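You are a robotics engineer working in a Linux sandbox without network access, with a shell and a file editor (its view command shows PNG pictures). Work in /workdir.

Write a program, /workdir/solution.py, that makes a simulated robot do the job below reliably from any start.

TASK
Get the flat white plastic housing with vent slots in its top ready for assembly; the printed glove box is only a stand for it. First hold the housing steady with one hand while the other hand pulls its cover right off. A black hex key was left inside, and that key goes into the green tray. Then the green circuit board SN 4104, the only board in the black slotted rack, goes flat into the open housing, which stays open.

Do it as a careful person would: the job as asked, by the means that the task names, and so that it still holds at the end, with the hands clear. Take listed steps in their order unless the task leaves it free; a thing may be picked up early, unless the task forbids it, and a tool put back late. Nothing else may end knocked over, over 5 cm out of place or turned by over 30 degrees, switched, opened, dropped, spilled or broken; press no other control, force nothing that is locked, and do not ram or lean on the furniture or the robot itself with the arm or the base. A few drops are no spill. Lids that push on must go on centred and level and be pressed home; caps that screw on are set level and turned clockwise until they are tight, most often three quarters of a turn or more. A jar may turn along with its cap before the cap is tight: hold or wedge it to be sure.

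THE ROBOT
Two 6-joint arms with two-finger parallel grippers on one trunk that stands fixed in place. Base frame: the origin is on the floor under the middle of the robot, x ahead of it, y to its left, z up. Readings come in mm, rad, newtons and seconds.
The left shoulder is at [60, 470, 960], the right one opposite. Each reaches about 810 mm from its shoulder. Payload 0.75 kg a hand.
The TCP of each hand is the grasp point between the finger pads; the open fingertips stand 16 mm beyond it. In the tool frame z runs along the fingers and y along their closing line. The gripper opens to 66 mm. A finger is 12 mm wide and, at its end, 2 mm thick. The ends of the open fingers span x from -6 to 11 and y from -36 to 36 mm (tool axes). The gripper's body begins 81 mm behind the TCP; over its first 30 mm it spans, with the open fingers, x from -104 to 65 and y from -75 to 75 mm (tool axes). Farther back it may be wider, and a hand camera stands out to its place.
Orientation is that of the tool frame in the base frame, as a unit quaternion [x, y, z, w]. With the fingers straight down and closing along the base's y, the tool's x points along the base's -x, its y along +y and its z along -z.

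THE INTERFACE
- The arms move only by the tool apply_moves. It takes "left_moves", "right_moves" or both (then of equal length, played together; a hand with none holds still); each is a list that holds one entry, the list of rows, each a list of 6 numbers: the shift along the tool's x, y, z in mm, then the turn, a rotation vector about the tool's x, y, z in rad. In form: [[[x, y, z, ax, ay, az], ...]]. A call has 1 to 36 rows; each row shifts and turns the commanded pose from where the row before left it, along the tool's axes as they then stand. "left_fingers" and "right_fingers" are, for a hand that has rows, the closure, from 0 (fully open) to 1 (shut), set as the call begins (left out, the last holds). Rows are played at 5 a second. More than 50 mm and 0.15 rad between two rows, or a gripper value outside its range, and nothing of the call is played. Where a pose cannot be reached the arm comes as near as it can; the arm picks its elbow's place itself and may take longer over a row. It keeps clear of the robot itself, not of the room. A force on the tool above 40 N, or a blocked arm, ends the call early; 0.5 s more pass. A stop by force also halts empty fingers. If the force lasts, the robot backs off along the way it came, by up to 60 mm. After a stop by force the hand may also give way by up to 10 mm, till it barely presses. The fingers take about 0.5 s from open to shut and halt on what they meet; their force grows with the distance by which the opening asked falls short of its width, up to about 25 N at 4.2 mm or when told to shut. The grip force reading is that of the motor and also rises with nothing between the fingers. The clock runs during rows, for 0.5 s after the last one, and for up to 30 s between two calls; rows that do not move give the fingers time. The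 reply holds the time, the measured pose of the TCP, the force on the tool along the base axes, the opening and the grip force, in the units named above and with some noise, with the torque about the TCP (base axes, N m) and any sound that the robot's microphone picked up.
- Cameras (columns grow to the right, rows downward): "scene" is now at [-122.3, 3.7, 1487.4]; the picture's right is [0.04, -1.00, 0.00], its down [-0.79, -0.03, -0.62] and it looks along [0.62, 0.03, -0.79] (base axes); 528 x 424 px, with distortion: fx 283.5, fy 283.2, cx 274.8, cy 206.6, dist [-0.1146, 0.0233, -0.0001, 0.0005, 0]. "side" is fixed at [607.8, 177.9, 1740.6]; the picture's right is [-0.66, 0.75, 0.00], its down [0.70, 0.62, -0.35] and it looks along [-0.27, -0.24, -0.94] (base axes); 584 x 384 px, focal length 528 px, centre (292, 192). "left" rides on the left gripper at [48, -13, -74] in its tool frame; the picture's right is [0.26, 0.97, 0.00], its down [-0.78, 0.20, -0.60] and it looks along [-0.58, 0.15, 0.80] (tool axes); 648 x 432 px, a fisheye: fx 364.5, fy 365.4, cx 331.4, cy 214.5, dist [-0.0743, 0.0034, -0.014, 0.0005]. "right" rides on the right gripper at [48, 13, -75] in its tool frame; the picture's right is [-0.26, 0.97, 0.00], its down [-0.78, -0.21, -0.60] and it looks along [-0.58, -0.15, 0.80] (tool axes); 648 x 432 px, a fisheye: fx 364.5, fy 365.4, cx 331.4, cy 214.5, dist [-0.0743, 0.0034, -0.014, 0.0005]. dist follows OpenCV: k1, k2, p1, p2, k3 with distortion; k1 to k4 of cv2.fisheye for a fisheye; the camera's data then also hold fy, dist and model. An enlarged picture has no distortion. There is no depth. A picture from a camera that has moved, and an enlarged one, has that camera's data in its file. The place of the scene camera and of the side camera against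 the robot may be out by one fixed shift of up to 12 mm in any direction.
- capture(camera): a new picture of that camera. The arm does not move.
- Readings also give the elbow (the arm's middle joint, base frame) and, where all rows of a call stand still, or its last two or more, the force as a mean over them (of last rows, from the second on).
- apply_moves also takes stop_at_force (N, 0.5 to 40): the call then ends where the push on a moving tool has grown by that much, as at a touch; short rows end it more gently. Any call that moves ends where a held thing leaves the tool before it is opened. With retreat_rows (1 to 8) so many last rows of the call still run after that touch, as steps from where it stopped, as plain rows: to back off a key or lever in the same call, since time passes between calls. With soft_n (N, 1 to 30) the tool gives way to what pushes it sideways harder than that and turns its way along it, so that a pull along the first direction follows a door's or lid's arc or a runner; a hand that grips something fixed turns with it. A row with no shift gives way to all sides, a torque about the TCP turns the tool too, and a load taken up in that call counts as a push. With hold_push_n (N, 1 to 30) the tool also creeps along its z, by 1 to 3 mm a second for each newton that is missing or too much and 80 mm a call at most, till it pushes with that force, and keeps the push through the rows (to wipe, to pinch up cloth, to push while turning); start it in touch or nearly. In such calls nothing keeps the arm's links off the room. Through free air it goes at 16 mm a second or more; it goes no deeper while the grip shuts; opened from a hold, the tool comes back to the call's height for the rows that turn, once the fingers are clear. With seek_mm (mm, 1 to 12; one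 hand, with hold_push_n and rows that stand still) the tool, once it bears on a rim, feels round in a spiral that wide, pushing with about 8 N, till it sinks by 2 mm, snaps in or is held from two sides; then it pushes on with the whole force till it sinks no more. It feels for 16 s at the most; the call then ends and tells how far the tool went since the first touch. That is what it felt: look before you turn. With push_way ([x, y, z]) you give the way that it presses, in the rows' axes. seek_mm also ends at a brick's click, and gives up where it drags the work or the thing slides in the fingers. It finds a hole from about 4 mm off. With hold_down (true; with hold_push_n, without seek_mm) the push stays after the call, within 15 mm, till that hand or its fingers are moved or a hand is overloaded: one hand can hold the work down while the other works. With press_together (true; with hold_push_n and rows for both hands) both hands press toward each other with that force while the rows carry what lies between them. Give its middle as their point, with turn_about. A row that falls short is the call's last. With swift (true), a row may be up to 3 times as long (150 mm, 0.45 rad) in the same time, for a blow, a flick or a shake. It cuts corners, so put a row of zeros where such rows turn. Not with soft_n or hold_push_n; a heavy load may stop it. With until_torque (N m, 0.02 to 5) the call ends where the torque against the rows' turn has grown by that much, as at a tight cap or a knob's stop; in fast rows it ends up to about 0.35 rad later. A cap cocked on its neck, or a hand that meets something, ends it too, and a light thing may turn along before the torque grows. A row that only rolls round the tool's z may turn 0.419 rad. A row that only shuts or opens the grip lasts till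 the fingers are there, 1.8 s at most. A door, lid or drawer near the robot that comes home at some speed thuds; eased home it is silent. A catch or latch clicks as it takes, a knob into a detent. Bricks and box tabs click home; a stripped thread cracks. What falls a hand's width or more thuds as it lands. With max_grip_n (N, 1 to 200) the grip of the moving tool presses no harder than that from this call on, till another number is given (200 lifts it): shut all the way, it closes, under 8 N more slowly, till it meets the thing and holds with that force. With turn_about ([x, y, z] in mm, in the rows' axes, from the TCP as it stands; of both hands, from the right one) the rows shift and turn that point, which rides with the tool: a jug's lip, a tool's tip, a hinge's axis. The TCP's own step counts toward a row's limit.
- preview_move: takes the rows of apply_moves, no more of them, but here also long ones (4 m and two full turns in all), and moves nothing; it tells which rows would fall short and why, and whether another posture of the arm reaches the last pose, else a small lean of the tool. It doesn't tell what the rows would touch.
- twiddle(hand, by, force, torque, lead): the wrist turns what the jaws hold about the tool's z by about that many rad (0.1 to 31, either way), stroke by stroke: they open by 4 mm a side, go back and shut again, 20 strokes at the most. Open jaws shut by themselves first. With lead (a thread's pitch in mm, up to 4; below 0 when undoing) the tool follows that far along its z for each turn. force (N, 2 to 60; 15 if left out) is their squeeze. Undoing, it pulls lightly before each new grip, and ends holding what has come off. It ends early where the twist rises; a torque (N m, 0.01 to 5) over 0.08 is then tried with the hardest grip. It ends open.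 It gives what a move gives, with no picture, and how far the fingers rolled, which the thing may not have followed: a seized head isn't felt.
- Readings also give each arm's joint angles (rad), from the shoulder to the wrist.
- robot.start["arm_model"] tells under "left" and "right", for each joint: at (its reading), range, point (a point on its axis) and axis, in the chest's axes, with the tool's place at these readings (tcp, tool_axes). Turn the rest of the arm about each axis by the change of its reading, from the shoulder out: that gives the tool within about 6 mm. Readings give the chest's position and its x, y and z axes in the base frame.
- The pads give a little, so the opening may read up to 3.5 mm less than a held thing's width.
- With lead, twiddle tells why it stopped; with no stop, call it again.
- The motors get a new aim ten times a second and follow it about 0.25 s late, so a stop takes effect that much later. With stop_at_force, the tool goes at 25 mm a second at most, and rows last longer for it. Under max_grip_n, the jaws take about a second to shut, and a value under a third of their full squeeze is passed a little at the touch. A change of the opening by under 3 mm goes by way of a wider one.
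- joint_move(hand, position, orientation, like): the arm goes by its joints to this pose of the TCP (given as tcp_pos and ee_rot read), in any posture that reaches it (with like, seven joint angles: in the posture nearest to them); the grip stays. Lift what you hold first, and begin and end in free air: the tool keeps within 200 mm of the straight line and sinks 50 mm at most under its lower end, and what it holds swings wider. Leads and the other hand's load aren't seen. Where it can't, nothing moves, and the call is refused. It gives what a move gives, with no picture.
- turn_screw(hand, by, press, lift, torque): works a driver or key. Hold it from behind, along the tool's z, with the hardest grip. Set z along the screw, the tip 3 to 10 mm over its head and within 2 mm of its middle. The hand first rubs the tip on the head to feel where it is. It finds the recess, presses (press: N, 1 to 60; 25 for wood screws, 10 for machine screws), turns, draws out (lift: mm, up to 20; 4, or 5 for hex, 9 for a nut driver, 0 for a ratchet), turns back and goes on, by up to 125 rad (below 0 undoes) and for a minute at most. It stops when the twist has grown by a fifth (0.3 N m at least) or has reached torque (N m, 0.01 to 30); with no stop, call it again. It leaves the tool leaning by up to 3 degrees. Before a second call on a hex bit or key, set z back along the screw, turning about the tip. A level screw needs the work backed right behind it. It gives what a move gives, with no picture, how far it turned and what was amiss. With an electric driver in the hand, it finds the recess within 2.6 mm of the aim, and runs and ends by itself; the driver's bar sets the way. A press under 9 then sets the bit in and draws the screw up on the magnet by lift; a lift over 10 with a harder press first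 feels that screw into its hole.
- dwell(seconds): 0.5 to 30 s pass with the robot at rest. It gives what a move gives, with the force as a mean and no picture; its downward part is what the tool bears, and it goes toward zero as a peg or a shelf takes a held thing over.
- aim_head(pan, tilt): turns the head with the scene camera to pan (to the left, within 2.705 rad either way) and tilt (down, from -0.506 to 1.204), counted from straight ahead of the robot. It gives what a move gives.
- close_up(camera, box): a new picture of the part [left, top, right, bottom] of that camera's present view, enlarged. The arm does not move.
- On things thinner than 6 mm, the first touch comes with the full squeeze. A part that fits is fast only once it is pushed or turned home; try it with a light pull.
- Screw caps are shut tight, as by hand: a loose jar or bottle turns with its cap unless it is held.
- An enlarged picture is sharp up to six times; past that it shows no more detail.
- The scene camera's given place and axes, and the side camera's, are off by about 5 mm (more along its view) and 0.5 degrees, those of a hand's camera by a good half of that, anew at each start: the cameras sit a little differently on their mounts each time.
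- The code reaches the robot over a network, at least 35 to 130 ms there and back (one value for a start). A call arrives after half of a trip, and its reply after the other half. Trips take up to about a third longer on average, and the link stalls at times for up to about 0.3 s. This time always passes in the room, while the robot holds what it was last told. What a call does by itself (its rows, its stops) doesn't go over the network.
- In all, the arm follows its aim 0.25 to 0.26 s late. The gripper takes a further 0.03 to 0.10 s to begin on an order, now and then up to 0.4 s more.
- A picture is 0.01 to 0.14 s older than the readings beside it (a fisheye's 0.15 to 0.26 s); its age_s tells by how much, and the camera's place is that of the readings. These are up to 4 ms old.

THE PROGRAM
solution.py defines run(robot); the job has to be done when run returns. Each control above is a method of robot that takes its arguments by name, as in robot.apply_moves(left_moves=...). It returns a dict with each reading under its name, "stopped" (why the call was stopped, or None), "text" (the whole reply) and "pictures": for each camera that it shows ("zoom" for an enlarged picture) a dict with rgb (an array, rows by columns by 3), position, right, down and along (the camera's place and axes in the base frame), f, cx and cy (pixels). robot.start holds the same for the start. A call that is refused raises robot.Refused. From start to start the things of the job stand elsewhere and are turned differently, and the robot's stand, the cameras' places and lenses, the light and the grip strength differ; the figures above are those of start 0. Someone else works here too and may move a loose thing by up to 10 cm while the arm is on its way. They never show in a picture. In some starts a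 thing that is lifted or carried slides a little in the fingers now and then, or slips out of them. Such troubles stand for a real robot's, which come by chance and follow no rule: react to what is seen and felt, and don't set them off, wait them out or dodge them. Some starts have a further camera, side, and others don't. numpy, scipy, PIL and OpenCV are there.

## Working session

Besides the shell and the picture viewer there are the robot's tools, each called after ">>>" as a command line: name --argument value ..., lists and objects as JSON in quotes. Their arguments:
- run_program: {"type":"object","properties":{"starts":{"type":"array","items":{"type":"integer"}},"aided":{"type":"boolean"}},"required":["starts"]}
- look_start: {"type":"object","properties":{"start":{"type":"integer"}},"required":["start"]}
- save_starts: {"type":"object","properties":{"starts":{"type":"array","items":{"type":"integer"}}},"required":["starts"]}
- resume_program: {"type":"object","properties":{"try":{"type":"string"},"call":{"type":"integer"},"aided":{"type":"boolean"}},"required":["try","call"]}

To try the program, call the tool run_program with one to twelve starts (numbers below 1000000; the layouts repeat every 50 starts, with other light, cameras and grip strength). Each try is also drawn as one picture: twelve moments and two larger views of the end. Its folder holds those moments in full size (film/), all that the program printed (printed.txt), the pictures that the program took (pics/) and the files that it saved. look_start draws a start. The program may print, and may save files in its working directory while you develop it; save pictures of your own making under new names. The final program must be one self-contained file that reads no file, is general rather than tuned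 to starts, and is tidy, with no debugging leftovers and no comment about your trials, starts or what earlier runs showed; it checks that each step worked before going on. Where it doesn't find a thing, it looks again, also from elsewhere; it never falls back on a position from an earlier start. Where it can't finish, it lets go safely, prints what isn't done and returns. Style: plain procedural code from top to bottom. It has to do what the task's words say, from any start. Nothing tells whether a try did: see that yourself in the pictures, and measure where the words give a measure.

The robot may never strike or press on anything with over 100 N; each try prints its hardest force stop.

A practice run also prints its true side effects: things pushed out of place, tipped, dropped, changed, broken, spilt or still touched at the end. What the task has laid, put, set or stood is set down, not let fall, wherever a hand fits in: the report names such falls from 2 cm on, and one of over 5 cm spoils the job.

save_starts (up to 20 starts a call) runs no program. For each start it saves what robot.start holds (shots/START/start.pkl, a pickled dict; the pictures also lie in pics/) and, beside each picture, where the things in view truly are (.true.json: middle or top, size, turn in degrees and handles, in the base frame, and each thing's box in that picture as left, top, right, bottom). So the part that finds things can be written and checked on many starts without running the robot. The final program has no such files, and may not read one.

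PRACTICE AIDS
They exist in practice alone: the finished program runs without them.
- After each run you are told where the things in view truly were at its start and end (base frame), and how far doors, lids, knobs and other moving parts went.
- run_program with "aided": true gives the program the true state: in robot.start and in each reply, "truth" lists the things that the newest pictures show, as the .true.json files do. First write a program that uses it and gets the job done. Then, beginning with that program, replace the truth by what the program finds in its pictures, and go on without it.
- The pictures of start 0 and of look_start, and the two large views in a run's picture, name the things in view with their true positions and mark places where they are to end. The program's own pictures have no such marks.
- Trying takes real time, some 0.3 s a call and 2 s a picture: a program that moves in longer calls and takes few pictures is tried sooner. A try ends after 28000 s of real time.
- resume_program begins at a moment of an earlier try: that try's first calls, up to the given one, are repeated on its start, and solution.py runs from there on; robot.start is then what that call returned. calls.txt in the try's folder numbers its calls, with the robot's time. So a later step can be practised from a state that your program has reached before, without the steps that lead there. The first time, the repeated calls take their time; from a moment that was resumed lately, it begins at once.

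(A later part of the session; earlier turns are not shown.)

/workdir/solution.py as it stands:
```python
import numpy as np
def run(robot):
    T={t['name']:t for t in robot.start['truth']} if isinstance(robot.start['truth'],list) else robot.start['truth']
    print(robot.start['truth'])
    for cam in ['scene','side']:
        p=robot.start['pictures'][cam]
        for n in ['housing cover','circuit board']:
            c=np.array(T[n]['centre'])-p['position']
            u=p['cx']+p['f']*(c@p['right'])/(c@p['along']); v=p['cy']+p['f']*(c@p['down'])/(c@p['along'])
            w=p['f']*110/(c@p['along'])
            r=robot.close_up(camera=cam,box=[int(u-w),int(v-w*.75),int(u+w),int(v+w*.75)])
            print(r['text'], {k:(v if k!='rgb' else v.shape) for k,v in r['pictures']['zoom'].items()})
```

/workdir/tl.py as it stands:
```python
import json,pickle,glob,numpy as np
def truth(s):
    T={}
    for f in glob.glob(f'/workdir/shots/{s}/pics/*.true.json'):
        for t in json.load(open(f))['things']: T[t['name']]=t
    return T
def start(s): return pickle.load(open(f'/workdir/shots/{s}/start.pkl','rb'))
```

>>> run_program --starts '[3,6,4]' --aided true

```text
start 3: the program ran to its end; ended at 0 s after 4 calls; force stops 0; side effects: none; picture: runs/004_start3/film.png
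truly, at the start (base frame, mm): board housing middle [440.0, 8.0, 880.0], turned -90.0 degrees; green pass tray top [439.0, 261.0, 804.0], turned -46.0 degrees; circuit board middle [458.0, -262.0, 868.0], turned -90.0 degrees; near housing well top [440.0, 8.0, 870.0], turned -90.0 degrees; housing cover middle [440.0, 8.0, 897.0], turned -90.0 degrees; box of nitrile gloves middle [440.0, 8.0, 833.0], turned -90.0 degrees; board rack middle [440.0, -262.0, 830.0], turned -90.0 degrees; pass tray middle [439.0, 261.0, 812.0], turned -46.0 degrees; parts tray middle [632.0, 38.0, 811.0], turned -90.0 degrees; firmware button middle [635.0, -295.0, 833.0], slid to -0.0 (shut 0.0, open 4.0); radio module middle [632.0, 133.0, 819.0], turned -2.0 degrees
truly, at the end (base frame, mm): board housing middle [440.0, 8.0, 880.0], turned -90.0 degrees; green pass tray top [439.0, 261.0, 804.0], turned -46.0 degrees; circuit board middle [458.0, -262.0, 868.0], turned -90.0 degrees; near housing well top [440.0, 8.0, 870.0], turned -90.0 degrees; housing cover middle [440.0, 8.0, 897.0], turned -90.0 degrees; box of nitrile gloves middle [440.0, 8.0, 833.0], turned -90.0 degrees; board rack middle [440.0, -262.0, 830.0], turned -90.0 degrees; pass tray middle [439.0, 261.0, 812.0], turned -46.0 degrees; parts tray middle [632.0, 38.0, 811.0], turned -90.0 degrees; firmware button middle [635.0, -295.0, 833.0], slid to -0.0 (shut 0.0, open 4.0); radio module middle [632.0, 133.0, 819.0], turned -2.0 degrees
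truly, parts that move: firmware button slides from 0 (shut) to 4 (open) mm: -0 at the start, -0 to -0 on the way, -0 at the end
}, {'name': 'circuit board', 'centre': [458.0, -262.0, 868.0], 'size': [125.0, 110.0, 17.0], 'yaw': -90.0, 'tilt': 0, 'foot_top_z': [860.0, 877.0]}, {'name': 'near housing well', 'top': [440.0, 8.0, 870.0], 'size': [135.0, 120.0], 'yaw': -90.0}, {'name': 'housing cover', 'centre': [440.0, 8.0, 897.0], 'size': [143.0, 128.0, 6.0], 'yaw': -90.0, 'tilt': 0, 'foot_top_z': [894.0, 900.0]}, {'name': 'box of nitrile gloves', 'centre': [440.0, 8.0, 833.0], 'size': [215.0, 122.0, 66.0], 'yaw': -90.0, 'tilt': 0, 'foot_top_z': [800.0, 866.0]}, {'name': 'board rack', 'centre': [440.0, -262.0, 830.0], 'size': [146.0, 150.0, 60.0], 'yaw': -90.0, 'tilt': 0, 'foot_top_z': [800.0, 860.0]}, {'name': 'pass tray', 'centre': [439.0, 261.0, 812.0], 'size': [145.0, 150.0, 25.0], 'yaw': -46.0, 'tilt': 0, 'foot_top_z': [800.0, 825.0]}, {'name': 'parts tray', 'centre': [632.0, 38.0, 811.0], 'size': [290.0, 135.0, 22.0], 'yaw': -90.0, 'tilt': 0, 'foot_top_z': [800.0, 822.0]}, {'name': 'firmware button', 'centre': [635.0, -295.0, 833.0], 'handles': [[635.0, -295.0, 839.0]], 'moves': 'slides', 'axis': [0.0, 0.0, -1.0], 'now': -0.0, 'shut_open': [0.0, 4.0]}, {'name': 'radio module', 'centre': [632.0, 133.0, 819.0], 'size': [100.0, 62.0, 30.0], 'yaw': -2.0, 'tilt': 0, 'foot_top_z': [804.0, 834.0]}]
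7.46 times; it has an f, cx and cy of its own {'position': array([-126.4,   -4.2, 1482.4]), 'right': array([-0.0531, -0.9986,  0.    ]), 'down': array([-0.8209,  0.0437, -0.5694]), 'along': array([ 0.5685, -0.0302, -0.8221]), 'f': 1883.9, 'cx': 368.8, 'cy': 526.3, 'age_s': 0.02, 'rgb': (425, 528, 3)}
7.71 times; it has an f, cx and cy of its own {'position': array([-126.4,   -4.2, 1482.4]), 'right': array([-0.0531, -0.9986,  0.    ]), 'down': array([-0.8209,  0.0437, -0.5693]), 'along': array([ 0.5685, -0.0302, -0.8221]), 'f': 1948.9, 'cx': -264.8, 'cy': 548.4, 'age_s': 0.021, 'rgb': (425, 528, 3)}
3.56 times; it has an f, cx and cy of its own {'position': array([ 793.2,  689.3, 1160.3]), 'right': array([-0.8158,  0.5783,  0.    ]), 'down': array([ 0.1733,  0.2445, -0.954 ]), 'along': array([-0.5517, -0.7783, -0.2997]), 'f': 1875.6, 'cx': 540.9, 'cy': 138.7, 'age_s': 0.029, 'rgb': (384, 584, 3)}
4.47 times; it has an f, cx and cy of its own {'position': array([ 793.2,  689.3, 1160.3]), 'right': array([-0.8158,  0.5783,  0.    ]), 'down': array([ 0.1733,  0.2445, -0.954 ]), 'along': array([-0.5517, -0.7783, -0.2997]), 'f': 2355.4, 'cx': 937.2, 'cy': 223.3, 'age_s': 0.02, 'rgb': (384, 584, 3)}

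start 6: the program ran to its end; ended at 0 s after 4 calls; force stops 0; side effects: none; picture: runs/004_start6/film.png
truly, at the start (base frame, mm): board housing middle [440.0, 120.0, 880.0], turned -90.0 degrees; green pass tray top [446.0, 426.0, 804.0], turned -179.0 degrees; circuit board middle [458.0, -150.0, 868.0], turned -90.0 degrees; near housing well top [440.0, 120.0, 870.0], turned -90.0 degrees; housing cover middle [440.0, 120.0, 897.0], turned -90.0 degrees; board rack middle [440.0, -150.0, 830.0], turned -90.0 degrees; box of nitrile gloves middle [440.0, 120.0, 833.0], turned -90.0 degrees; pass tray middle [446.0, 426.0, 812.0], turned -179.0 degrees; belt direction switch middle [628.0, 350.0, 886.0], turned to -25.0 degrees (shut -25.0, open 25.0); belt stop button middle [640.0, 410.0, 868.0], slid to -0.0 (shut 0.0, open 4.0); radio module middle [632.0, 245.0, 819.0], turned -2.0 degrees; belt start button middle [640.0, 465.0, 868.0], slid to -0.0 (shut 0.0, open 4.0)
truly, at the end (base frame, mm): board housing middle [440.0, 120.0, 880.0], turned -90.0 degrees; green pass tray top [446.0, 426.0, 804.0], turned -179.0 degrees; circuit board middle [458.0, -150.0, 868.0], turned -90.0 degrees; near housing well top [440.0, 120.0, 870.0], turned -90.0 degrees; housing cover middle [440.0, 120.0, 897.0], turned -90.0 degrees; board rack middle [440.0, -150.0, 830.0], turned -90.0 degrees; box of nitrile gloves middle [440.0, 120.0, 833.0], turned -90.0 degrees; pass tray middle [446.0, 426.0, 812.0], turned -179.0 degrees; belt direction switch middle [628.0, 350.0, 886.0], turned to -25.0 degrees (shut -25.0, open 25.0); belt stop button middle [640.0, 410.0, 868.0], slid to -0.0 (shut 0.0, open 4.0); radio module middle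 [632.0, 245.0, 819.0], turned -2.0 degrees; belt start button middle [640.0, 465.0, 868.0], slid to -0.0 (shut 0.0, open 4.0)
truly, parts that move: belt direction switch turns from -25 (shut) to 25 (open) degrees: -25 at the start, -25 to -25 on the way, -25 at the end; belt stop button slides from 0 (shut) to 4 (open) mm: -0 at the start, -0 to -0 on the way, -0 at the end; belt start button slides from 0 (shut) to 4 (open) mm: -0 at the start, -0 to -0 on the way, -0 at the end
ver', 'centre': [440.0, 120.0, 897.0], 'size': [143.0, 128.0, 6.0], 'yaw': -90.0, 'tilt': 0, 'foot_top_z': [894.0, 900.0]}, {'name': 'board rack', 'centre': [440.0, -150.0, 830.0], 'size': [146.0, 150.0, 60.0], 'yaw': -90.0, 'tilt': 0, 'foot_top_z': [800.0, 860.0]}, {'name': 'box of nitrile gloves', 'centre': [440.0, 120.0, 833.0], 'size': [215.0, 122.0, 66.0], 'yaw': -90.0, 'tilt': 0, 'foot_top_z': [800.0, 866.0]}, {'name': 'pass tray', 'centre': [446.0, 426.0, 812.0], 'size': [145.0, 150.0, 25.0], 'yaw': -179.0, 'tilt': 0, 'foot_top_z': [800.0, 825.0]}, {'name': 'belt direction switch', 'centre': [628.0, 350.0, 886.0], 'handles': [[626.0, 350.0, 891.0]], 'moves': 'turns', 'axis': [0.0, 1.0, 0.0], 'pivot': [640.0, 350.0, 860.0], 'now': -25.0, 'shut_open': [-25.0, 25.0]}, {'name': 'belt stop button', 'centre': [640.0, 410.0, 868.0], 'handles': [[640.0, 410.0, 874.0]], 'moves': 'slides', 'axis': [0.0, 0.0, -1.0], 'now': -0.0, 'shut_open': [0.0, 4.0]}, {'name': 'radio module', 'centre': [632.0, 245.0, 819.0], 'size': [100.0, 62.0, 30.0], 'yaw': -2.0, 'tilt': 0, 'foot_top_z': [804.0, 834.0]}, {'name': 'belt start button', 'centre': [640.0, 465.0, 868.0], 'handles': [[640.0, 465.0, 874.0]], 'moves': 'slides', 'axis': [0.0, 0.0, -1.0], 'now': -0.0, 'shut_open': [0.0, 4.0]}]
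7.12 times; it has an f, cx and cy of its own {'position': array([-127.6,    5. , 1481.2]), 'right': array([ 0.0625, -0.998 ,  0.    ]), 'down': array([-0.829 , -0.0519, -0.5569]), 'along': array([ 0.5558,  0.0348, -0.8306]), 'f': 1909.0, 'cx': 462.1, 'cy': 581.4, 'age_s': 0.03, 'rgb': (425, 528, 3)}
7.22 times; it has an f, cx and cy of its own {'position': array([-127.6,    5. , 1481.2]), 'right': array([ 0.0626, -0.998 ,  0.    ]), 'down': array([-0.829 , -0.052 , -0.5569]), 'along': array([ 0.5558,  0.0348, -0.8306]), 'f': 1934.7, 'cx': -189.6, 'cy': 540.6, 'age_s': 0.046, 'rgb': (425, 528, 3)}
3.52 times; it has an f, cx and cy of its own {'position': array([1113.1,  310. , 1279.5]), 'right': array([-0.2415,  0.9704,  0.    ]), 'down': array([ 0.3951,  0.0983, -0.9133]), 'along': array([-0.8863, -0.2206, -0.4072]), 'f': 1858.4, 'cx': 344.8, 'cy': 42.3, 'age_s': 0.025, 'rgb': (384, 584, 3)}
3.76 times; it has an f, cx and cy of its own {'position': array([1113.1,  310. , 1279.5]), 'right': array([-0.2415,  0.9704,  0.    ]), 'down': array([ 0.3951,  0.0983, -0.9133]), 'along': array([-0.8863, -0.2206, -0.4072]), 'f': 1985.9, 'cx': 967.8, 'cy': 26.4, 'age_s': 0.041, 'rgb': (384, 584, 3)}

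start 4: the program ran to its end; ended at 0 s after 4 calls; force stops 0; side effects: none; picture: runs/004_start4/film.png
truly, at the start (base frame, mm): board housing middle [390.0, -107.0, 880.0], turned -90.0 degrees; green pass tray top [521.0, 165.0, 804.0], turned 179.0 degrees; circuit board middle [408.0, -377.0, 868.0], turned -90.0 degrees; near housing well top [390.0, -107.0, 870.0], turned -90.0 degrees; housing cover middle [390.0, -107.0, 897.0], turned -90.0 degrees; box of nitrile gloves middle [390.0, -107.0, 833.0], turned -90.0 degrees; board rack middle [390.0, -377.0, 830.0], turned -90.0 degrees; firmware button middle [585.0, -395.0, 833.0], slid to -0.0 (shut 0.0, open 4.0); pass tray middle [521.0, 165.0, 812.0], turned 179.0 degrees; parts tray middle [582.0, -77.0, 811.0], turned -90.0 degrees; radio module middle [582.0, 18.0, 819.0], turned -2.0 degrees; belt direction switch middle [578.0, 300.0, 886.0], turned to -25.0 degrees (shut -25.0, open 25.0)
truly, at the end (base frame, mm): board housing middle [390.0, -107.0, 880.0], turned -90.0 degrees; green pass tray top [521.0, 165.0, 804.0], turned 179.0 degrees; circuit board middle [408.0, -377.0, 868.0], turned -90.0 degrees; near housing well top [390.0, -107.0, 870.0], turned -90.0 degrees; housing cover middle [390.0, -107.0, 897.0], turned -90.0 degrees; box of nitrile gloves middle [390.0, -107.0, 833.0], turned -90.0 degrees; board rack middle [390.0, -377.0, 830.0], turned -90.0 degrees; firmware button middle [585.0, -395.0, 833.0], slid to -0.0 (shut 0.0, open 4.0); parts tray middle [582.0, -77.0, 811.0], turned -90.0 degrees; pass tray middle [521.0, 165.0, 812.0], turned 179.0 degrees; radio module middle [582.0, 18.0, 819.0], turned -2.0 degrees; belt direction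 switch middle [578.0, 300.0, 886.0], turned to -25.0 degrees (shut -25.0, open 25.0)
truly, parts that move: firmware button slides from 0 (shut) to 4 (open) mm: -0 at the start, -0 to -0 on the way, -0 at the end; belt direction switch turns from -25 (shut) to 25 (open) degrees: -25 at the start, -25 to -25 on the way, -25 at the end
], 'yaw': -90.0}, {'name': 'housing cover', 'centre': [390.0, -107.0, 897.0], 'size': [143.0, 128.0, 6.0], 'yaw': -90.0, 'tilt': 0, 'foot_top_z': [894.0, 900.0]}, {'name': 'box of nitrile gloves', 'centre': [390.0, -107.0, 833.0], 'size': [215.0, 122.0, 66.0], 'yaw': -90.0, 'tilt': 0, 'foot_top_z': [800.0, 866.0]}, {'name': 'board rack', 'centre': [390.0, -377.0, 830.0], 'size': [146.0, 150.0, 60.0], 'yaw': -90.0, 'tilt': 0, 'foot_top_z': [800.0, 860.0]}, {'name': 'firmware button', 'centre': [585.0, -395.0, 833.0], 'handles': [[585.0, -395.0, 839.0]], 'moves': 'slides', 'axis': [0.0, 0.0, -1.0], 'now': -0.0, 'shut_open': [0.0, 4.0]}, {'name': 'pass tray', 'centre': [521.0, 165.0, 812.0], 'size': [145.0, 150.0, 25.0], 'yaw': 179.0, 'tilt': 0, 'foot_top_z': [800.0, 825.0]}, {'name': 'parts tray', 'centre': [582.0, -77.0, 811.0], 'size': [290.0, 135.0, 22.0], 'yaw': -90.0, 'tilt': 0, 'foot_top_z': [800.0, 822.0]}, {'name': 'radio module', 'centre': [582.0, 18.0, 819.0], 'size': [100.0, 62.0, 30.0], 'yaw': -2.0, 'tilt': 0, 'foot_top_z': [804.0, 834.0]}, {'name': 'belt direction switch', 'centre': [578.0, 300.0, 886.0], 'handles': [[576.0, 300.0, 891.0]], 'moves': 'turns', 'axis': [0.0, 1.0, 0.0], 'pivot': [590.0, 300.0, 860.0], 'now': -25.0, 'shut_open': [-25.0, 25.0]}]
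5.83 times; it has an f, cx and cy of its own {'position': array([-118.6,   -5.3, 1492.3]), 'right': array([-0.0598, -0.9982,  0.    ]), 'down': array([-0.7488,  0.0449, -0.6612]), 'along': array([ 0.6601, -0.0395, -0.7502]), 'f': 1875.9, 'cx': 97.9, 'cy': 195.4, 'age_s': 0.038, 'rgb': (425, 528, 3)}
5.85 times; it has an f, cx and cy of its own {'position': array([-118.6,   -5.3, 1492.3]), 'right': array([-0.0598, -0.9982,  0.    ]), 'down': array([-0.7488,  0.0449, -0.6612]), 'along': array([ 0.6601, -0.0396, -0.7502]), 'f': 1879.9, 'cx': -520.3, 'cy': 209.9, 'age_s': 0.051, 'rgb': (425, 528, 3)}
4.46 times; it has an f, cx and cy of its own {'position': array([ 553.6,  643.4, 1269.4]), 'right': array([-0.959 ,  0.2833,  0.    ]), 'down': array([ 0.1353,  0.4581, -0.8785]), 'along': array([-0.2489, -0.8425, -0.4777]), 'f': 1990.9, 'cx': 423.7, 'cy': 285.8, 'age_s': 0.052, 'rgb': (384, 584, 3)}
5.73 times; it has an f, cx and cy of its own {'position': array([ 553.6,  643.4, 1269.4]), 'right': array([-0.959 ,  0.2833,  0.    ]), 'down': array([ 0.1353,  0.4581, -0.8785]), 'along': array([-0.2489, -0.8425, -0.4777]), 'f': 2555.5, 'cx': 647.3, 'cy': 510.1, 'age_s': 0.042, 'rgb': (384, 584, 3)}
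```

```bash
cd /workdir; ls runs/004_start3 runs/004_start3/pics; cat runs/004_start3/calls.txt; cat > mos.py <<'E'
import sys,numpy as np
from PIL import Image
def mos(files,cols,out,scale=1):
    ims=[np.array(Image.open(f).convert('RGB')) if isinstance(f,str) else f for f in files]
    h=max(i.shape[0] for i in ims); w=max(i.shape[1] for i in ims)
    rows=(len(ims)+cols-1)//cols
    M=np.zeros((h*rows,w*cols,3),np.uint8)
    for k,i in enumerate(ims): M[k//cols*h:k//cols*h+i.shape[0],k%cols*w:k%cols*w+i.shape[1]]=i
    I=Image.fromarray(M)
    if scale!=1: I=I.resize((int(I.width*scale),int(I.height*scale)),Image.LANCZOS)
    I.save(out)
if __name__=='__main__':
    mos(sys.argv[3:],int(sys.argv[1]),'/workdir/a.png',float(sys.argv[2]))
E
python3 mos.py 4 0.85 runs/004_start*/pics/*zoom*.png
```

```text
runs/004_start3:
calls.txt
film
film.png
pics
printed.txt
solution.py

runs/004_start3/pics:
000_left.json
000_left.png
000_right.json
000_right.png
000_scene.json
000_scene.png
000_side.json
000_side.png
001_zoom.json
001_zoom.png
002_zoom.json
002_zoom.png
003_zoom.json
003_zoom.png
004_zoom.json
004_zoom.png
1 0.1 s close_up
2 0.2 s close_up
3 0.3 s close_up
4 0.4 s close_up
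```

View /workdir/a.png

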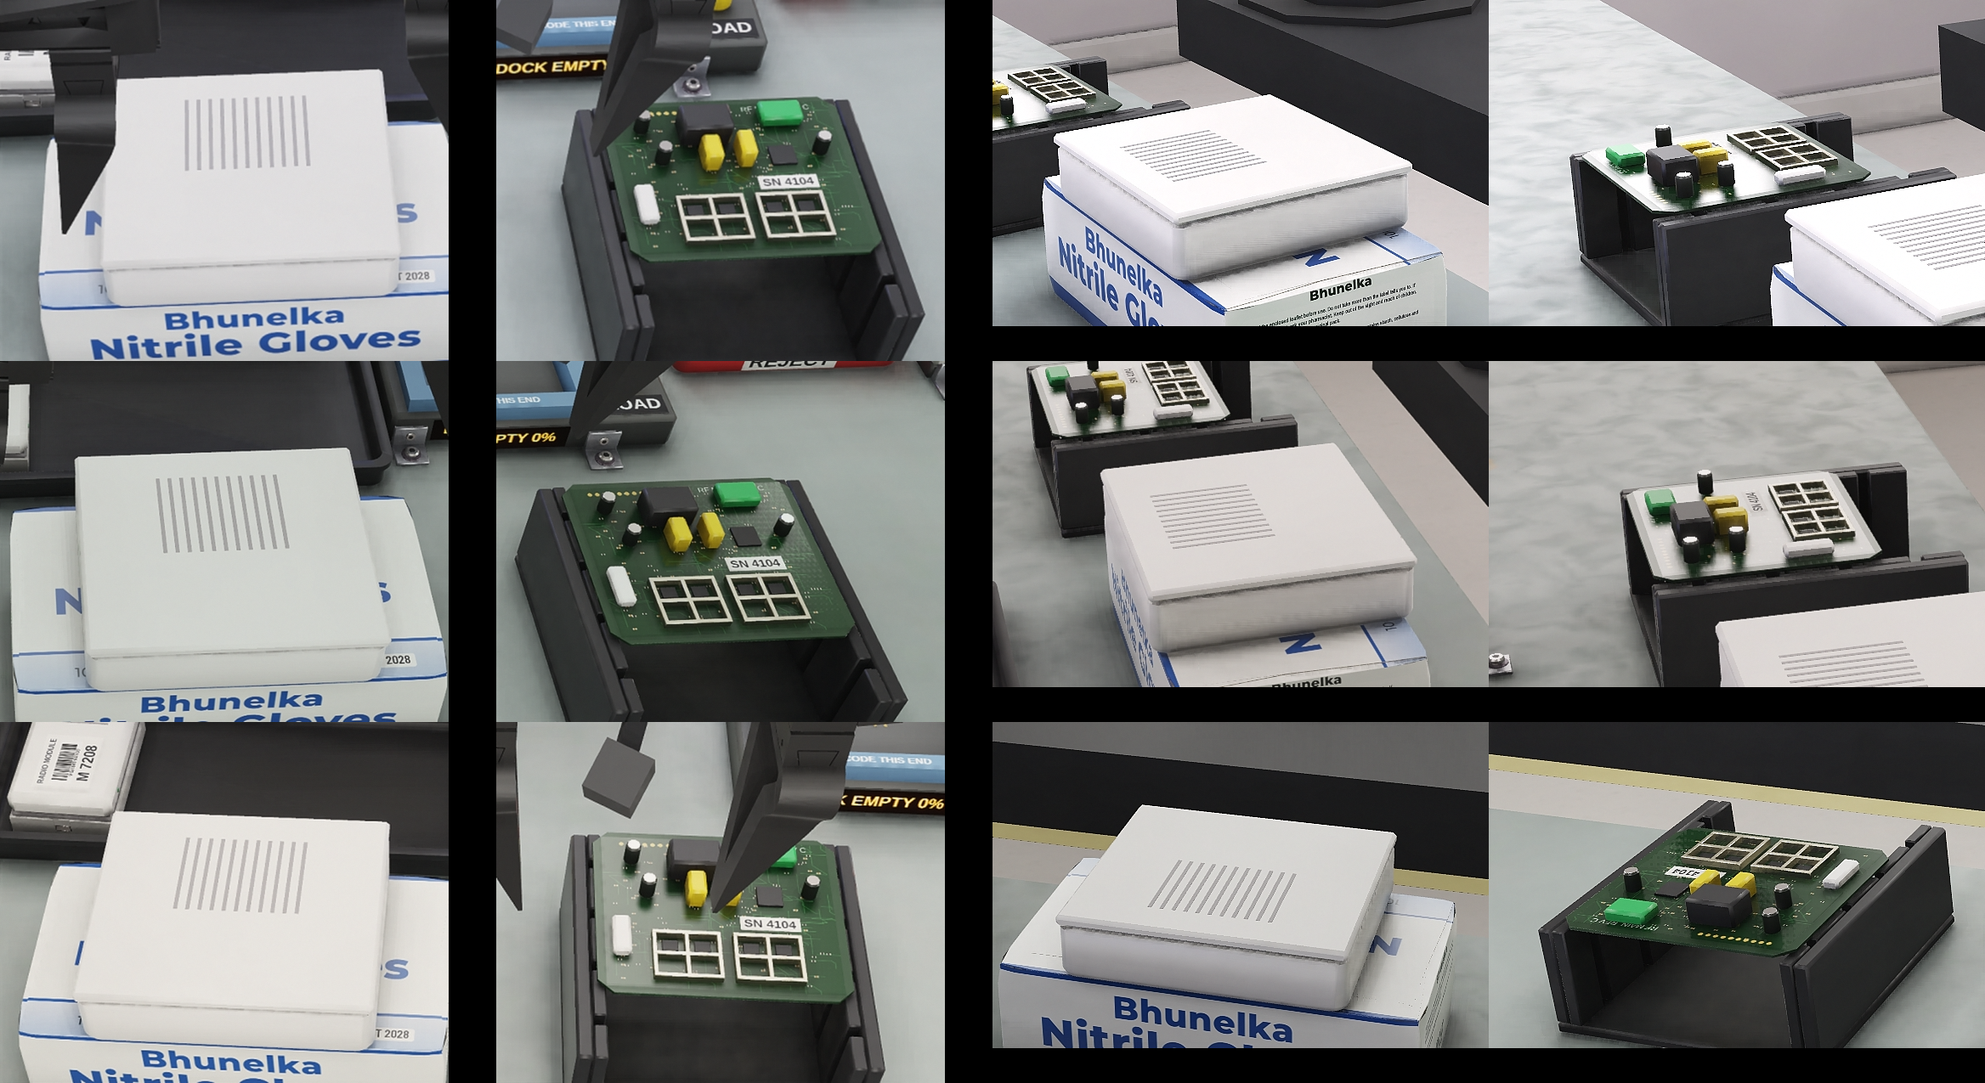

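```bash
cd /workdir; cat > lib0.py <<'E'
import numpy as np, cv2, pickle
from scipy.spatial.transform import Rotation as Rot
np.set_printoptions(precision=1,suppress=True,linewidth=200)
S={}
def unit(v):
    v=np.array(v,float); return v/np.linalg.norm(v)
def frame(z,y):
    z=unit(z); y=np.array(y,float); y=unit(y-z*(y@z)); return np.column_stack([np.cross(y,z),y,z])
def rv(v): return Rot.from_rotvec(v).as_matrix()
def init(robot):
    S['robot']=robot; S['last']=robot.start
    S['cmd']={h:read(h) for h in ('left','right')}
    if 'truth' in robot.start: S['T']={t['name']:t for t in robot.start['truth']}
def read(h):
    r=S['last']; return np.array(r[h+'_tcp_pos'],float),Rot.from_quat(r[h+'_ee_rot']).as_matrix()
def rows_to(p0,R0,p1,R1,step=30,astep=0.12):
    w=Rot.from_matrix(R0.T@R1).as_rotvec()
    n=max(1,int(np.ceil(max(np.linalg.norm(p1-p0)/step,np.linalg.norm(w)/astep))))
    return [[*map(float,(R0@rv(w*i/n)).T@(p1-p0)/n),*map(float,w/n)] for i in range(n)]
def show(h,tag=''):
    r=S['last']; p,R=read(h); pc,Rc=S['cmd'][h]
    print(tag,h,'t',r['time_s'],'p',p,'d',p-pc,'dr',np.degrees(Rot.from_matrix(R@Rc.T).as_rotvec()),'F',r[h+'_force'],'op',r[h+'_opening'],r[h+'_finger_force'],'stop',r['stopped'])
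def go(h,p=None,R=None,step=30,astep=0.12,fingers=None,rest=0,tag='',**kw):
    p0,R0=S['cmd'][h]
    p=p0 if p is None else np.array(p,float); R=R0 if R is None else R
    rows=rows_to(p0,R0,p,R,step,astep)+[[0.]*6]*rest
    while rows:
        a={h+'_moves':[rows[:36]]}; rows=rows[36:]
        if fingers is not None: a[h+'_fingers']=fingers
        S['last']=S['robot'].apply_moves(**a,**kw)
        if S['last']['stopped']: break
    S['cmd'][h]=(p,R); show(h,tag)
    if S['last']['stopped']: S['cmd'][h]=read(h); print(S['last']['text'][-400:])
    return S['last']
def pic(cam):
    r=S['robot'].capture(camera=cam); upd(r); return r['pictures'][cam]
def upd(r):
    if 'truth' in r:
        for t in r['truth']: S['T'][t['name']]=t
def project(c,P):
    d=np.atleast_2d(P)-c['position']; x,y,z=d@c['right'],d@c['down'],d@c['along']
    fy=c.get('fy',c['f'])
    if c.get('model')=='fisheye':
        r=np.hypot(x,y); t=np.arctan2(r,z); k=c['dist']; td=t*(1+k[0]*t**2+k[1]*t**4+k[2]*t**6+k[3]*t**8); s=td/np.maximum(r,1e-9); a,b=x*s,y*s
    else:
        a,b=x/z,y/z
        if 'dist' in c:
            k=c['dist']; r2=a*a+b*b; g=1+k[0]*r2+k[1]*r2**2+k[4]*r2**3
            a,b=a*g+2*k[2]*a*b+k[3]*(r2+2*a*a),b*g+k[2]*(r2+2*b*b)+2*k[3]*a*b
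    return np.column_stack([c['cx']+c['f']*a,c['cy']+fy*b])
def zoom(cam,P,half,c=None):
    c=c or S['robot'].start['pictures'][cam] if cam in('side','scene') else (c or pic(cam))
    u,v=project(c,P)[0]; w=c['f']*half/np.linalg.norm(np.array(P)-c['position']); H,W=c['rgb'].shape[:2]
    b=[max(0,u-w),max(0,v-w*H/W),min(W,u+w),min(H,v+w*H/W)]
    r=S['robot'].close_up(camera=cam,box=[int(x) for x in b]); upd(r); return r['pictures']['zoom']
def true(*names):
    for n in names:
        t=S['T'].get(n); print('   TRUE',n,t and (t['centre'],t['yaw'],t['tilt']))
E
cat > exp.py <<'E'
def run(robot):
    init(robot)
    H=np.array(S['T']['board housing']['centre'])
    go('left',[250,330,1100],tag='away')
    print(S['last']['text']); print(S['last'].keys(), S['last']['pictures'].keys())
    # camera looks along +y at the near face, grazing
    z=unit([0.6,0.8,-0.15]); R=frame(z,[0,0,1])
    go('right',H+[-120,-140,140],R)
    go('right',H+[-120,-140,25],R,rest=2)
    print(S['last']['text'])
    c=pic('right')
    for P in ([-64,-71,14],[-64,71,14],[64,-71,14],[-64,0,14],[0,-71,14]):
        zoom('right',H+P,25,c)
    zoom('side',H,150); zoom('scene',H+[-100,-100,0],150)
    for i in range(3):
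        go('right',rest=1)
E
cat lib0.py exp.py > solution.py
```

```text
(no output)
```

>>> run_program --starts '[3]' --aided true

```text
start 3: the program ran to its end; ended at 11 s after 14 calls; force stops 0; side effects: none; picture: runs/005_start3/film.png
truly, at the start (base frame, mm): board housing middle [440.0, 8.0, 880.0], turned -90.0 degrees; green pass tray top [439.0, 261.0, 804.0], turned -46.0 degrees; circuit board middle [458.0, -262.0, 868.0], turned -90.0 degrees; near housing well top [440.0, 8.0, 870.0], turned -90.0 degrees; housing cover middle [440.0, 8.0, 897.0], turned -90.0 degrees; box of nitrile gloves middle [440.0, 8.0, 833.0], turned -90.0 degrees; board rack middle [440.0, -262.0, 830.0], turned -90.0 degrees; pass tray middle [439.0, 261.0, 812.0], turned -46.0 degrees; parts tray middle [632.0, 38.0, 811.0], turned -90.0 degrees; firmware button middle [635.0, -295.0, 833.0], slid to -0.0 (shut 0.0, open 4.0); radio module middle [632.0, 133.0, 819.0], turned -2.0 degrees
truly, at the end (base frame, mm): board housing middle [440.0, 8.0, 880.0], turned -90.0 degrees; green pass tray top [439.0, 261.0, 804.0], turned -46.0 degrees; circuit board middle [458.0, -262.0, 868.0], turned -90.0 degrees; near housing well top [440.0, 8.0, 870.0], turned -90.0 degrees; housing cover middle [440.0, 8.0, 897.0], turned -90.0 degrees; board rack middle [440.0, -262.0, 830.0], turned -90.0 degrees; box of nitrile gloves middle [440.0, 8.0, 833.0], turned -90.0 degrees; pass tray middle [439.0, 261.0, 812.0], turned -46.0 degrees; firmware button middle [635.0, -295.0, 833.0], slid to -0.0 (shut 0.0, open 4.0); parts tray middle [632.0, 38.0, 811.0], turned -90.0 degrees; belt direction switch middle [628.0, 400.0, 886.0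], turned to -25.0 degrees (shut -25.0, open 25.0); radio module middle [632.0, 133.0, 819.0], turned -2.0 degrees
truly, parts that move: firmware button slides from 0 (shut) to 4 (open) mm: -0 at the start, -0 to -0 on the way, -0 at the end; belt direction switch turns from -25 (shut) to 25 (open) degrees: -25 at the start, -25 to -25 on the way, -25 at the end
5, 1260.5]
right_tcp_pos: [336.1, -111.5, 1029.9]
right_ee_rot: [0.0, 1.0, -0.003, -0.003]
right_force: [-2.4, -2.5, -2.2]
right_wrist_torque: [0.12, -0.18, -0.02]
right_opening: 66.0
right_finger_force: 0.0
right_joint angles: [0.915, 0.333, 0.0, 1.218, 0.0, 1.599, 0.915]
right_elbow: [153.0, -350.5, 1225.2]
left joints allow a turn about the tool's z of: [3.665, -2.443]
chest position: [0.0, 0.0, 960.0]
chest axes: [[1.0, 0.0, 0.0], [0.0, 1.0, 0.0], [0.0, 0.0, 1.0]]
head pan, tilt: [-0.052, 0.965]
dict_keys(['stopped', 'text', 'time_s', 'left_tcp_pos', 'left_ee_rot', 'left_force', 'left_wrist_torque', 'left_opening', 'left_finger_force', 'left_joint angles', 'left_elbow', 'right_tcp_pos', 'right_ee_rot', 'right_force', 'right_wrist_torque', 'right_opening', 'right_finger_force', 'right_joint angles', 'right_elbow', "left joints allow a turn about the tool's z of", 'chest position', 'chest axes', 'head pan, tilt', 'truth', 'pictures']) dict_keys([])
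 right t 5.8 p [ 321.6 -133.6 1027.8] d [ 1.6 -1.6  7.8] dr [ 0.6 -0.3  0.4] F [0.5, -0.4, 8.6] op 66.0 0.1 stop None
 right t 6.8 p [ 321.7 -132.1  999.9] d [ 1.7 -0.1 94.9] dr [ 0.7 -0.5  0.9] F [2.4, 1.0, 9.3] op 66.0 0.0 stop None
time_s: 6.8
left_tcp_pos: [251.8, 330.2, 1097.4]
left_ee_rot: [0.001, 1.0, 0.003, -0.007]
left_force: [7.6, -7.6, 4.0]
left_wrist_torque: [-0.09, -0.29, 0.03]
left_opening: 66.1
left_finger_force: 0.0
left_joint angles: [0.627, -0.386, 0.0, 1.834, 0.005, 1.707, 0.625]
left_elbow: [13.0, 504.0, 1261.8]
right_tcp_pos: [321.7, -132.1, 999.9]
right_ee_rot: [0.233, 0.716, 0.626, 0.203]
right_force: [2.4, 1.0, 9.3]
right_wrist_torque: [-0.53, 0.13, 0.26]
right_opening: 66.0
right_finger_force: 0.0
right_joint angles: [0.885, -0.052, 0.0, 2.527, 3.058, 0.77, -1.518]
right_elbow: [88.0, -436.0, 1264.3]
right hand out of reach, approached as far as the arm can: row 2 (row 2: joint 4 at its end (1 is at the shoulder); short by 29.0 mm and 0.017 rad)
right joints allow a turn about the tool's z of: [4.538, -1.396]
chest position: [0.0, 0.0, 960.0]
chest axes: [[1.0, 0.0, 0.0], [0.0, 1.0, 0.0], [0.0, 0.0, 1.0]]
head pan, tilt: [-0.052, 0.965]
 right t 8.7 p [ 321.4 -132.4  999.6] d [ 1.4 -0.4 94.6] dr [ 0.6 -0.4  0.8] F [1.5, -0.6, 8.5] op 66.0 0.1 stop None
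 right t 9.7 p [ 321.3 -132.5  999.4] d [ 1.3 -0.5 94.4] dr [ 0.6 -0.4  0.8] F [1.5, -0.4, 9.6] op 66.0 0.1 stop None
 right t 10.7 p [ 321.3 -132.6  999.1] d [ 1.3 -0.6 94.1] dr [ 0.6 -0.3  0.9] F [1.7, -1.0, 7.7] op 66.0 0.1 stop None
```

```bash
cd /workdir; ls runs/005_start3/pics; head -c 600 runs/005_start3/printed.txt; python3 mos.py 3 0.9 runs/005_start3/pics/00[1-9]*.png
```

```text
000_left.json
000_left.png
000_right.json
000_right.png
000_scene.json
000_scene.png
000_side.json
000_side.png
005_right.json
005_right.png
006_zoom.json
006_zoom.png
007_zoom.json
007_zoom.png
008_zoom.json
008_zoom.png
009_zoom.json
009_zoom.png
010_zoom.json
010_zoom.png
011_zoom.json
011_zoom.png
012_zoom.json
012_zoom.png
away left t 2.2 p [ 252.6  328.8 1097.9] d [ 2.6 -1.2 -2.1] dr [-0.2  0.2  0. ] F [9.6, -7.0, 5.7] op 66.1 0.0 stop None
time_s: 2.2
left_tcp_pos: [252.6, 328.8, 1097.9]
left_ee_rot: [0.002, 1.0, 0.002, -0.005]
left_force: [9.6, -7.0, 5.7]
left_wrist_torque: [-0.12, -0.32, 0.08]
left_opening: 66.1
left_finger_force: 0.0
left_joint angles: [0.63, -0.382, 0.0, 1.829, 0.003, 1.707, 0.627]
left_elbow: [12.0, 502.5, 1260.5]
right_tcp_pos: [336.1, -111.5, 1029.9]
right_ee_rot: [0.0, 1.0, -0.003, -0.003]
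right_force: [-2.4, -2.5, -2.2]
right_wrist_torque: [0.12, -0.18, -0.02]
right_opening: 66.0
righ
```

View /workdir/a.png

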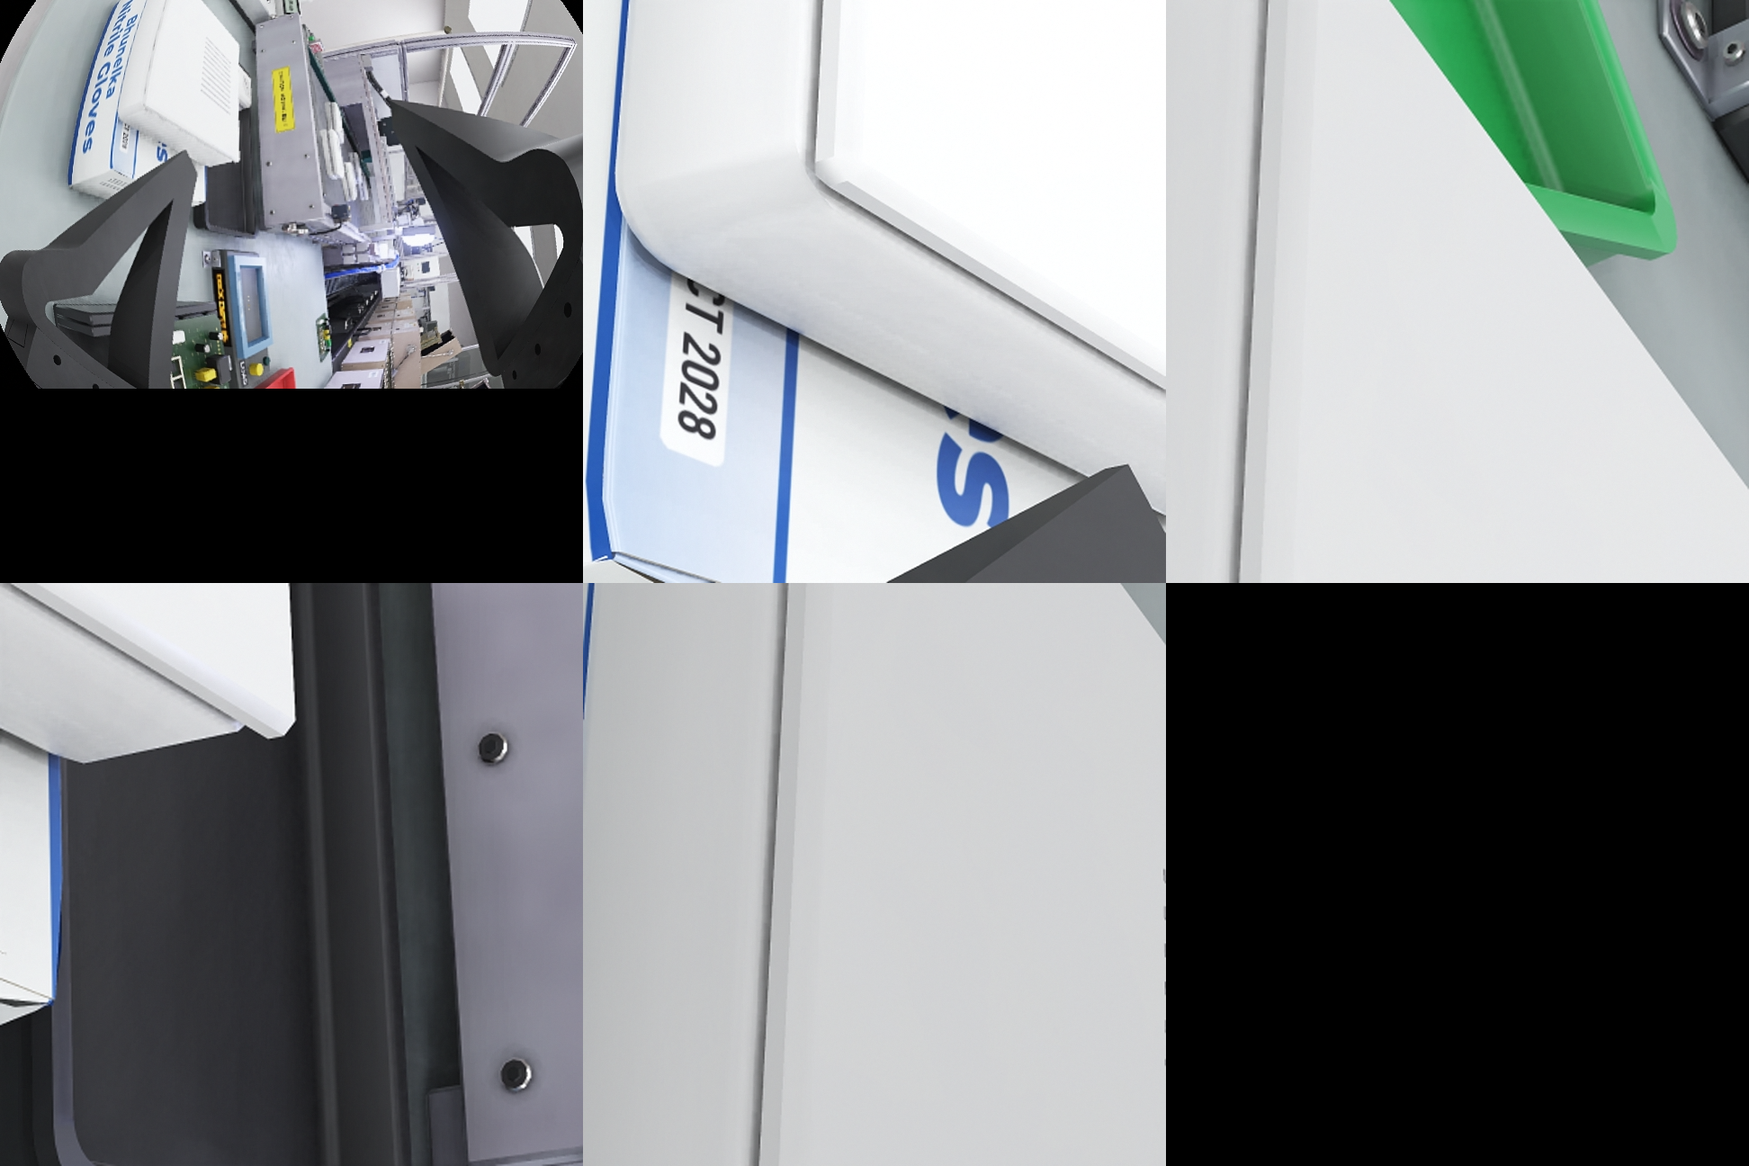

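```bash
cd /workdir; cat > kin.py <<'E'
SIDE={'left':-1,'right':1}
UPPER,BEND,FORE,HAND=305.94,0.1974,300.0,200.0
LO=np.array([-3.054,-1.815,0.035,-3.054,-1.833,-3.054]); HI=np.array([3.054,1.222,3.107,3.054,2.199,3.054])
FLANGE=np.array([[0,0,1.],[0,1,0],[-1,0,0]])
def rx(a): return rv([a,0,0])
def ry(a): return rv([0,a,0])
def rz(a): return rv([0,0,a])
def shoulder(h): return np.array([60.,-470.*SIDE[h],960.])
def fk(h,q):
    s=SIDE[h]; A=rz(s*q[0]); e=shoulder(h)+A@ry(q[1]+BEND)@[0,0,UPPER]
    A=A@ry(q[1]+q[2]-np.pi/2); w=e+A@[FORE,0,0]
    R=A@rx(s*q[3])@ry(q[4])@rx(s*q[5])@FLANGE
    return w+HAND*R[:,2],R
def ik(h,p,R):
    s=SIDE[h]; w=np.array(p)-HAND*R[:,2]-shoulder(h); d=np.linalg.norm(w)
    if not 150<d<UPPER+FORE-0.5: return []
    psi=np.arctan2(w[1],w[0]); lean=np.arctan2(np.hypot(w[0],w[1]),w[2])
    q1=lean-np.arccos((d*d+UPPER**2-FORE**2)/(2*d*UPPER))-BEND
    q2=np.pi-np.arccos((UPPER**2+FORE**2-d*d)/(2*UPPER*FORE))+BEND
    M=(rz(psi)@ry(q1+q2-np.pi/2)).T@R@FLANGE.T
    out=[]
    for g in (1,-1):
        b=g*np.arccos(np.clip(M[0,0],-1,1)); a=np.arctan2(g*M[1,0],-g*M[2,0]); c=np.arctan2(g*M[0,1],g*M[0,2])
        q=np.array([s*psi,q1,q2,s*a,b,s*c])
        if np.all(q>LO) and np.all(q<HI): out.append(q)
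    return out
def joints(h): return np.delete(S['last'][h+'_joint angles'],2)
def path_rows(poses):
    rows=[]
    for (p0,R0),(p1,R1) in zip(poses[:-1],poses[1:]): rows+=rows_to(p0,R0,p1,R1,48,0.145)
    return rows
def jgo(h,p,R,flip=None,fingers=None,tag='',rest=1):
    q0=joints(h); c=ik(h,p,R)
    if flip is not None: c=[q for q in c if q[4]*flip>0]
    q1=min(c,key=lambda q:np.abs(q-q0).sum()); print('   q',np.round(q1,2).tolist())
    S['last']=S['robot'].joint_move(hand=h,position=[float(x) for x in p],orientation=Rot.from_matrix(R).as_quat().tolist(),like=np.insert(q1,2,0).tolist())
    S['cmd'][h]=(np.array(p,float),R); show(h,tag)
E
cat lib0.py kin.py > lib.py; python3 -c "
from lib import *
from tl import *
np.set_printoptions(precision=3)
for s in range(3):
    S['last']=start(s)
    for h in ('left','right'):
        q=joints(h); p,R=fk(h,q); p2,R2=read(h); print(p-p2,Rot.from_matrix(R@R2.T).as_rotvec(),[x-q for x in ik(h,p2,R2)])
print(fk('right',[0.885, -0.052, 2.527, 3.058, 0.77, -1.518]))
"
cat > exp.py <<'E'
def run(robot):
    init(robot)
    H=np.array(S['T']['board housing']['centre'])
    go('left',[250,330,1100],tag='away')
    R=frame([0,0,-1],[0,1,0])
    go('right',H+[-60,0,120],R,rest=2); pic('right')
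    go('right',H+[-20,-30,70],R,rest=2,fingers=1); c=pic('right')
    go('right',H+[-20,-30,45],R,rest=2)
    for z in range(42,20,-2):
        go('right',H+[-20,-30,z],R,rest=0)
    pic('side'); true('housing cover','board housing')
    for y in range(-35,-70,-5):
        go('right',H+[-20,y,22],R,rest=0)
        pic('side'); true('housing cover','board housing')
    go('right',H+[-20,-65,80],R,rest=0)
E
cat lib.py exp.py > solution.py
```

```text
[ 0.035 -0.418 -0.34 ] [ 0.001 -0.001 -0.002] [array([-0.001, -0.002,  0.001,  0.002, -0.   ,  0.001])]
[ 0.698  0.595 -0.031] [0.001 0.001 0.   ] [array([ 0.001, -0.003,  0.004, -0.001, -0.001,  0.001])]
[ 0.289 -0.566 -0.046] [-0.002 -0.001  0.   ] [array([-0.   , -0.001,  0.001, -0.001,  0.001, -0.   ])]
[ 0.31   0.43  -0.388] [-0.     0.001 -0.   ] [array([ 0.001, -0.003,  0.003, -0.001, -0.001,  0.001])]
[-0.18  -0.014 -0.08 ] [ 0.     0.001 -0.002] [array([ 0.   , -0.   ,  0.   , -0.001, -0.001,  0.002])]
[ 0.302  0.097 -0.122] [-0.002  0.     0.   ] [array([-0.   , -0.002,  0.003,  0.001, -0.003, -0.   ])]
(array([ 321.823, -131.681,  999.871]), array([[-0.81 ,  0.08 ,  0.581],
       [ 0.587,  0.109,  0.802],
       [ 0.001,  0.991, -0.135]]))
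```

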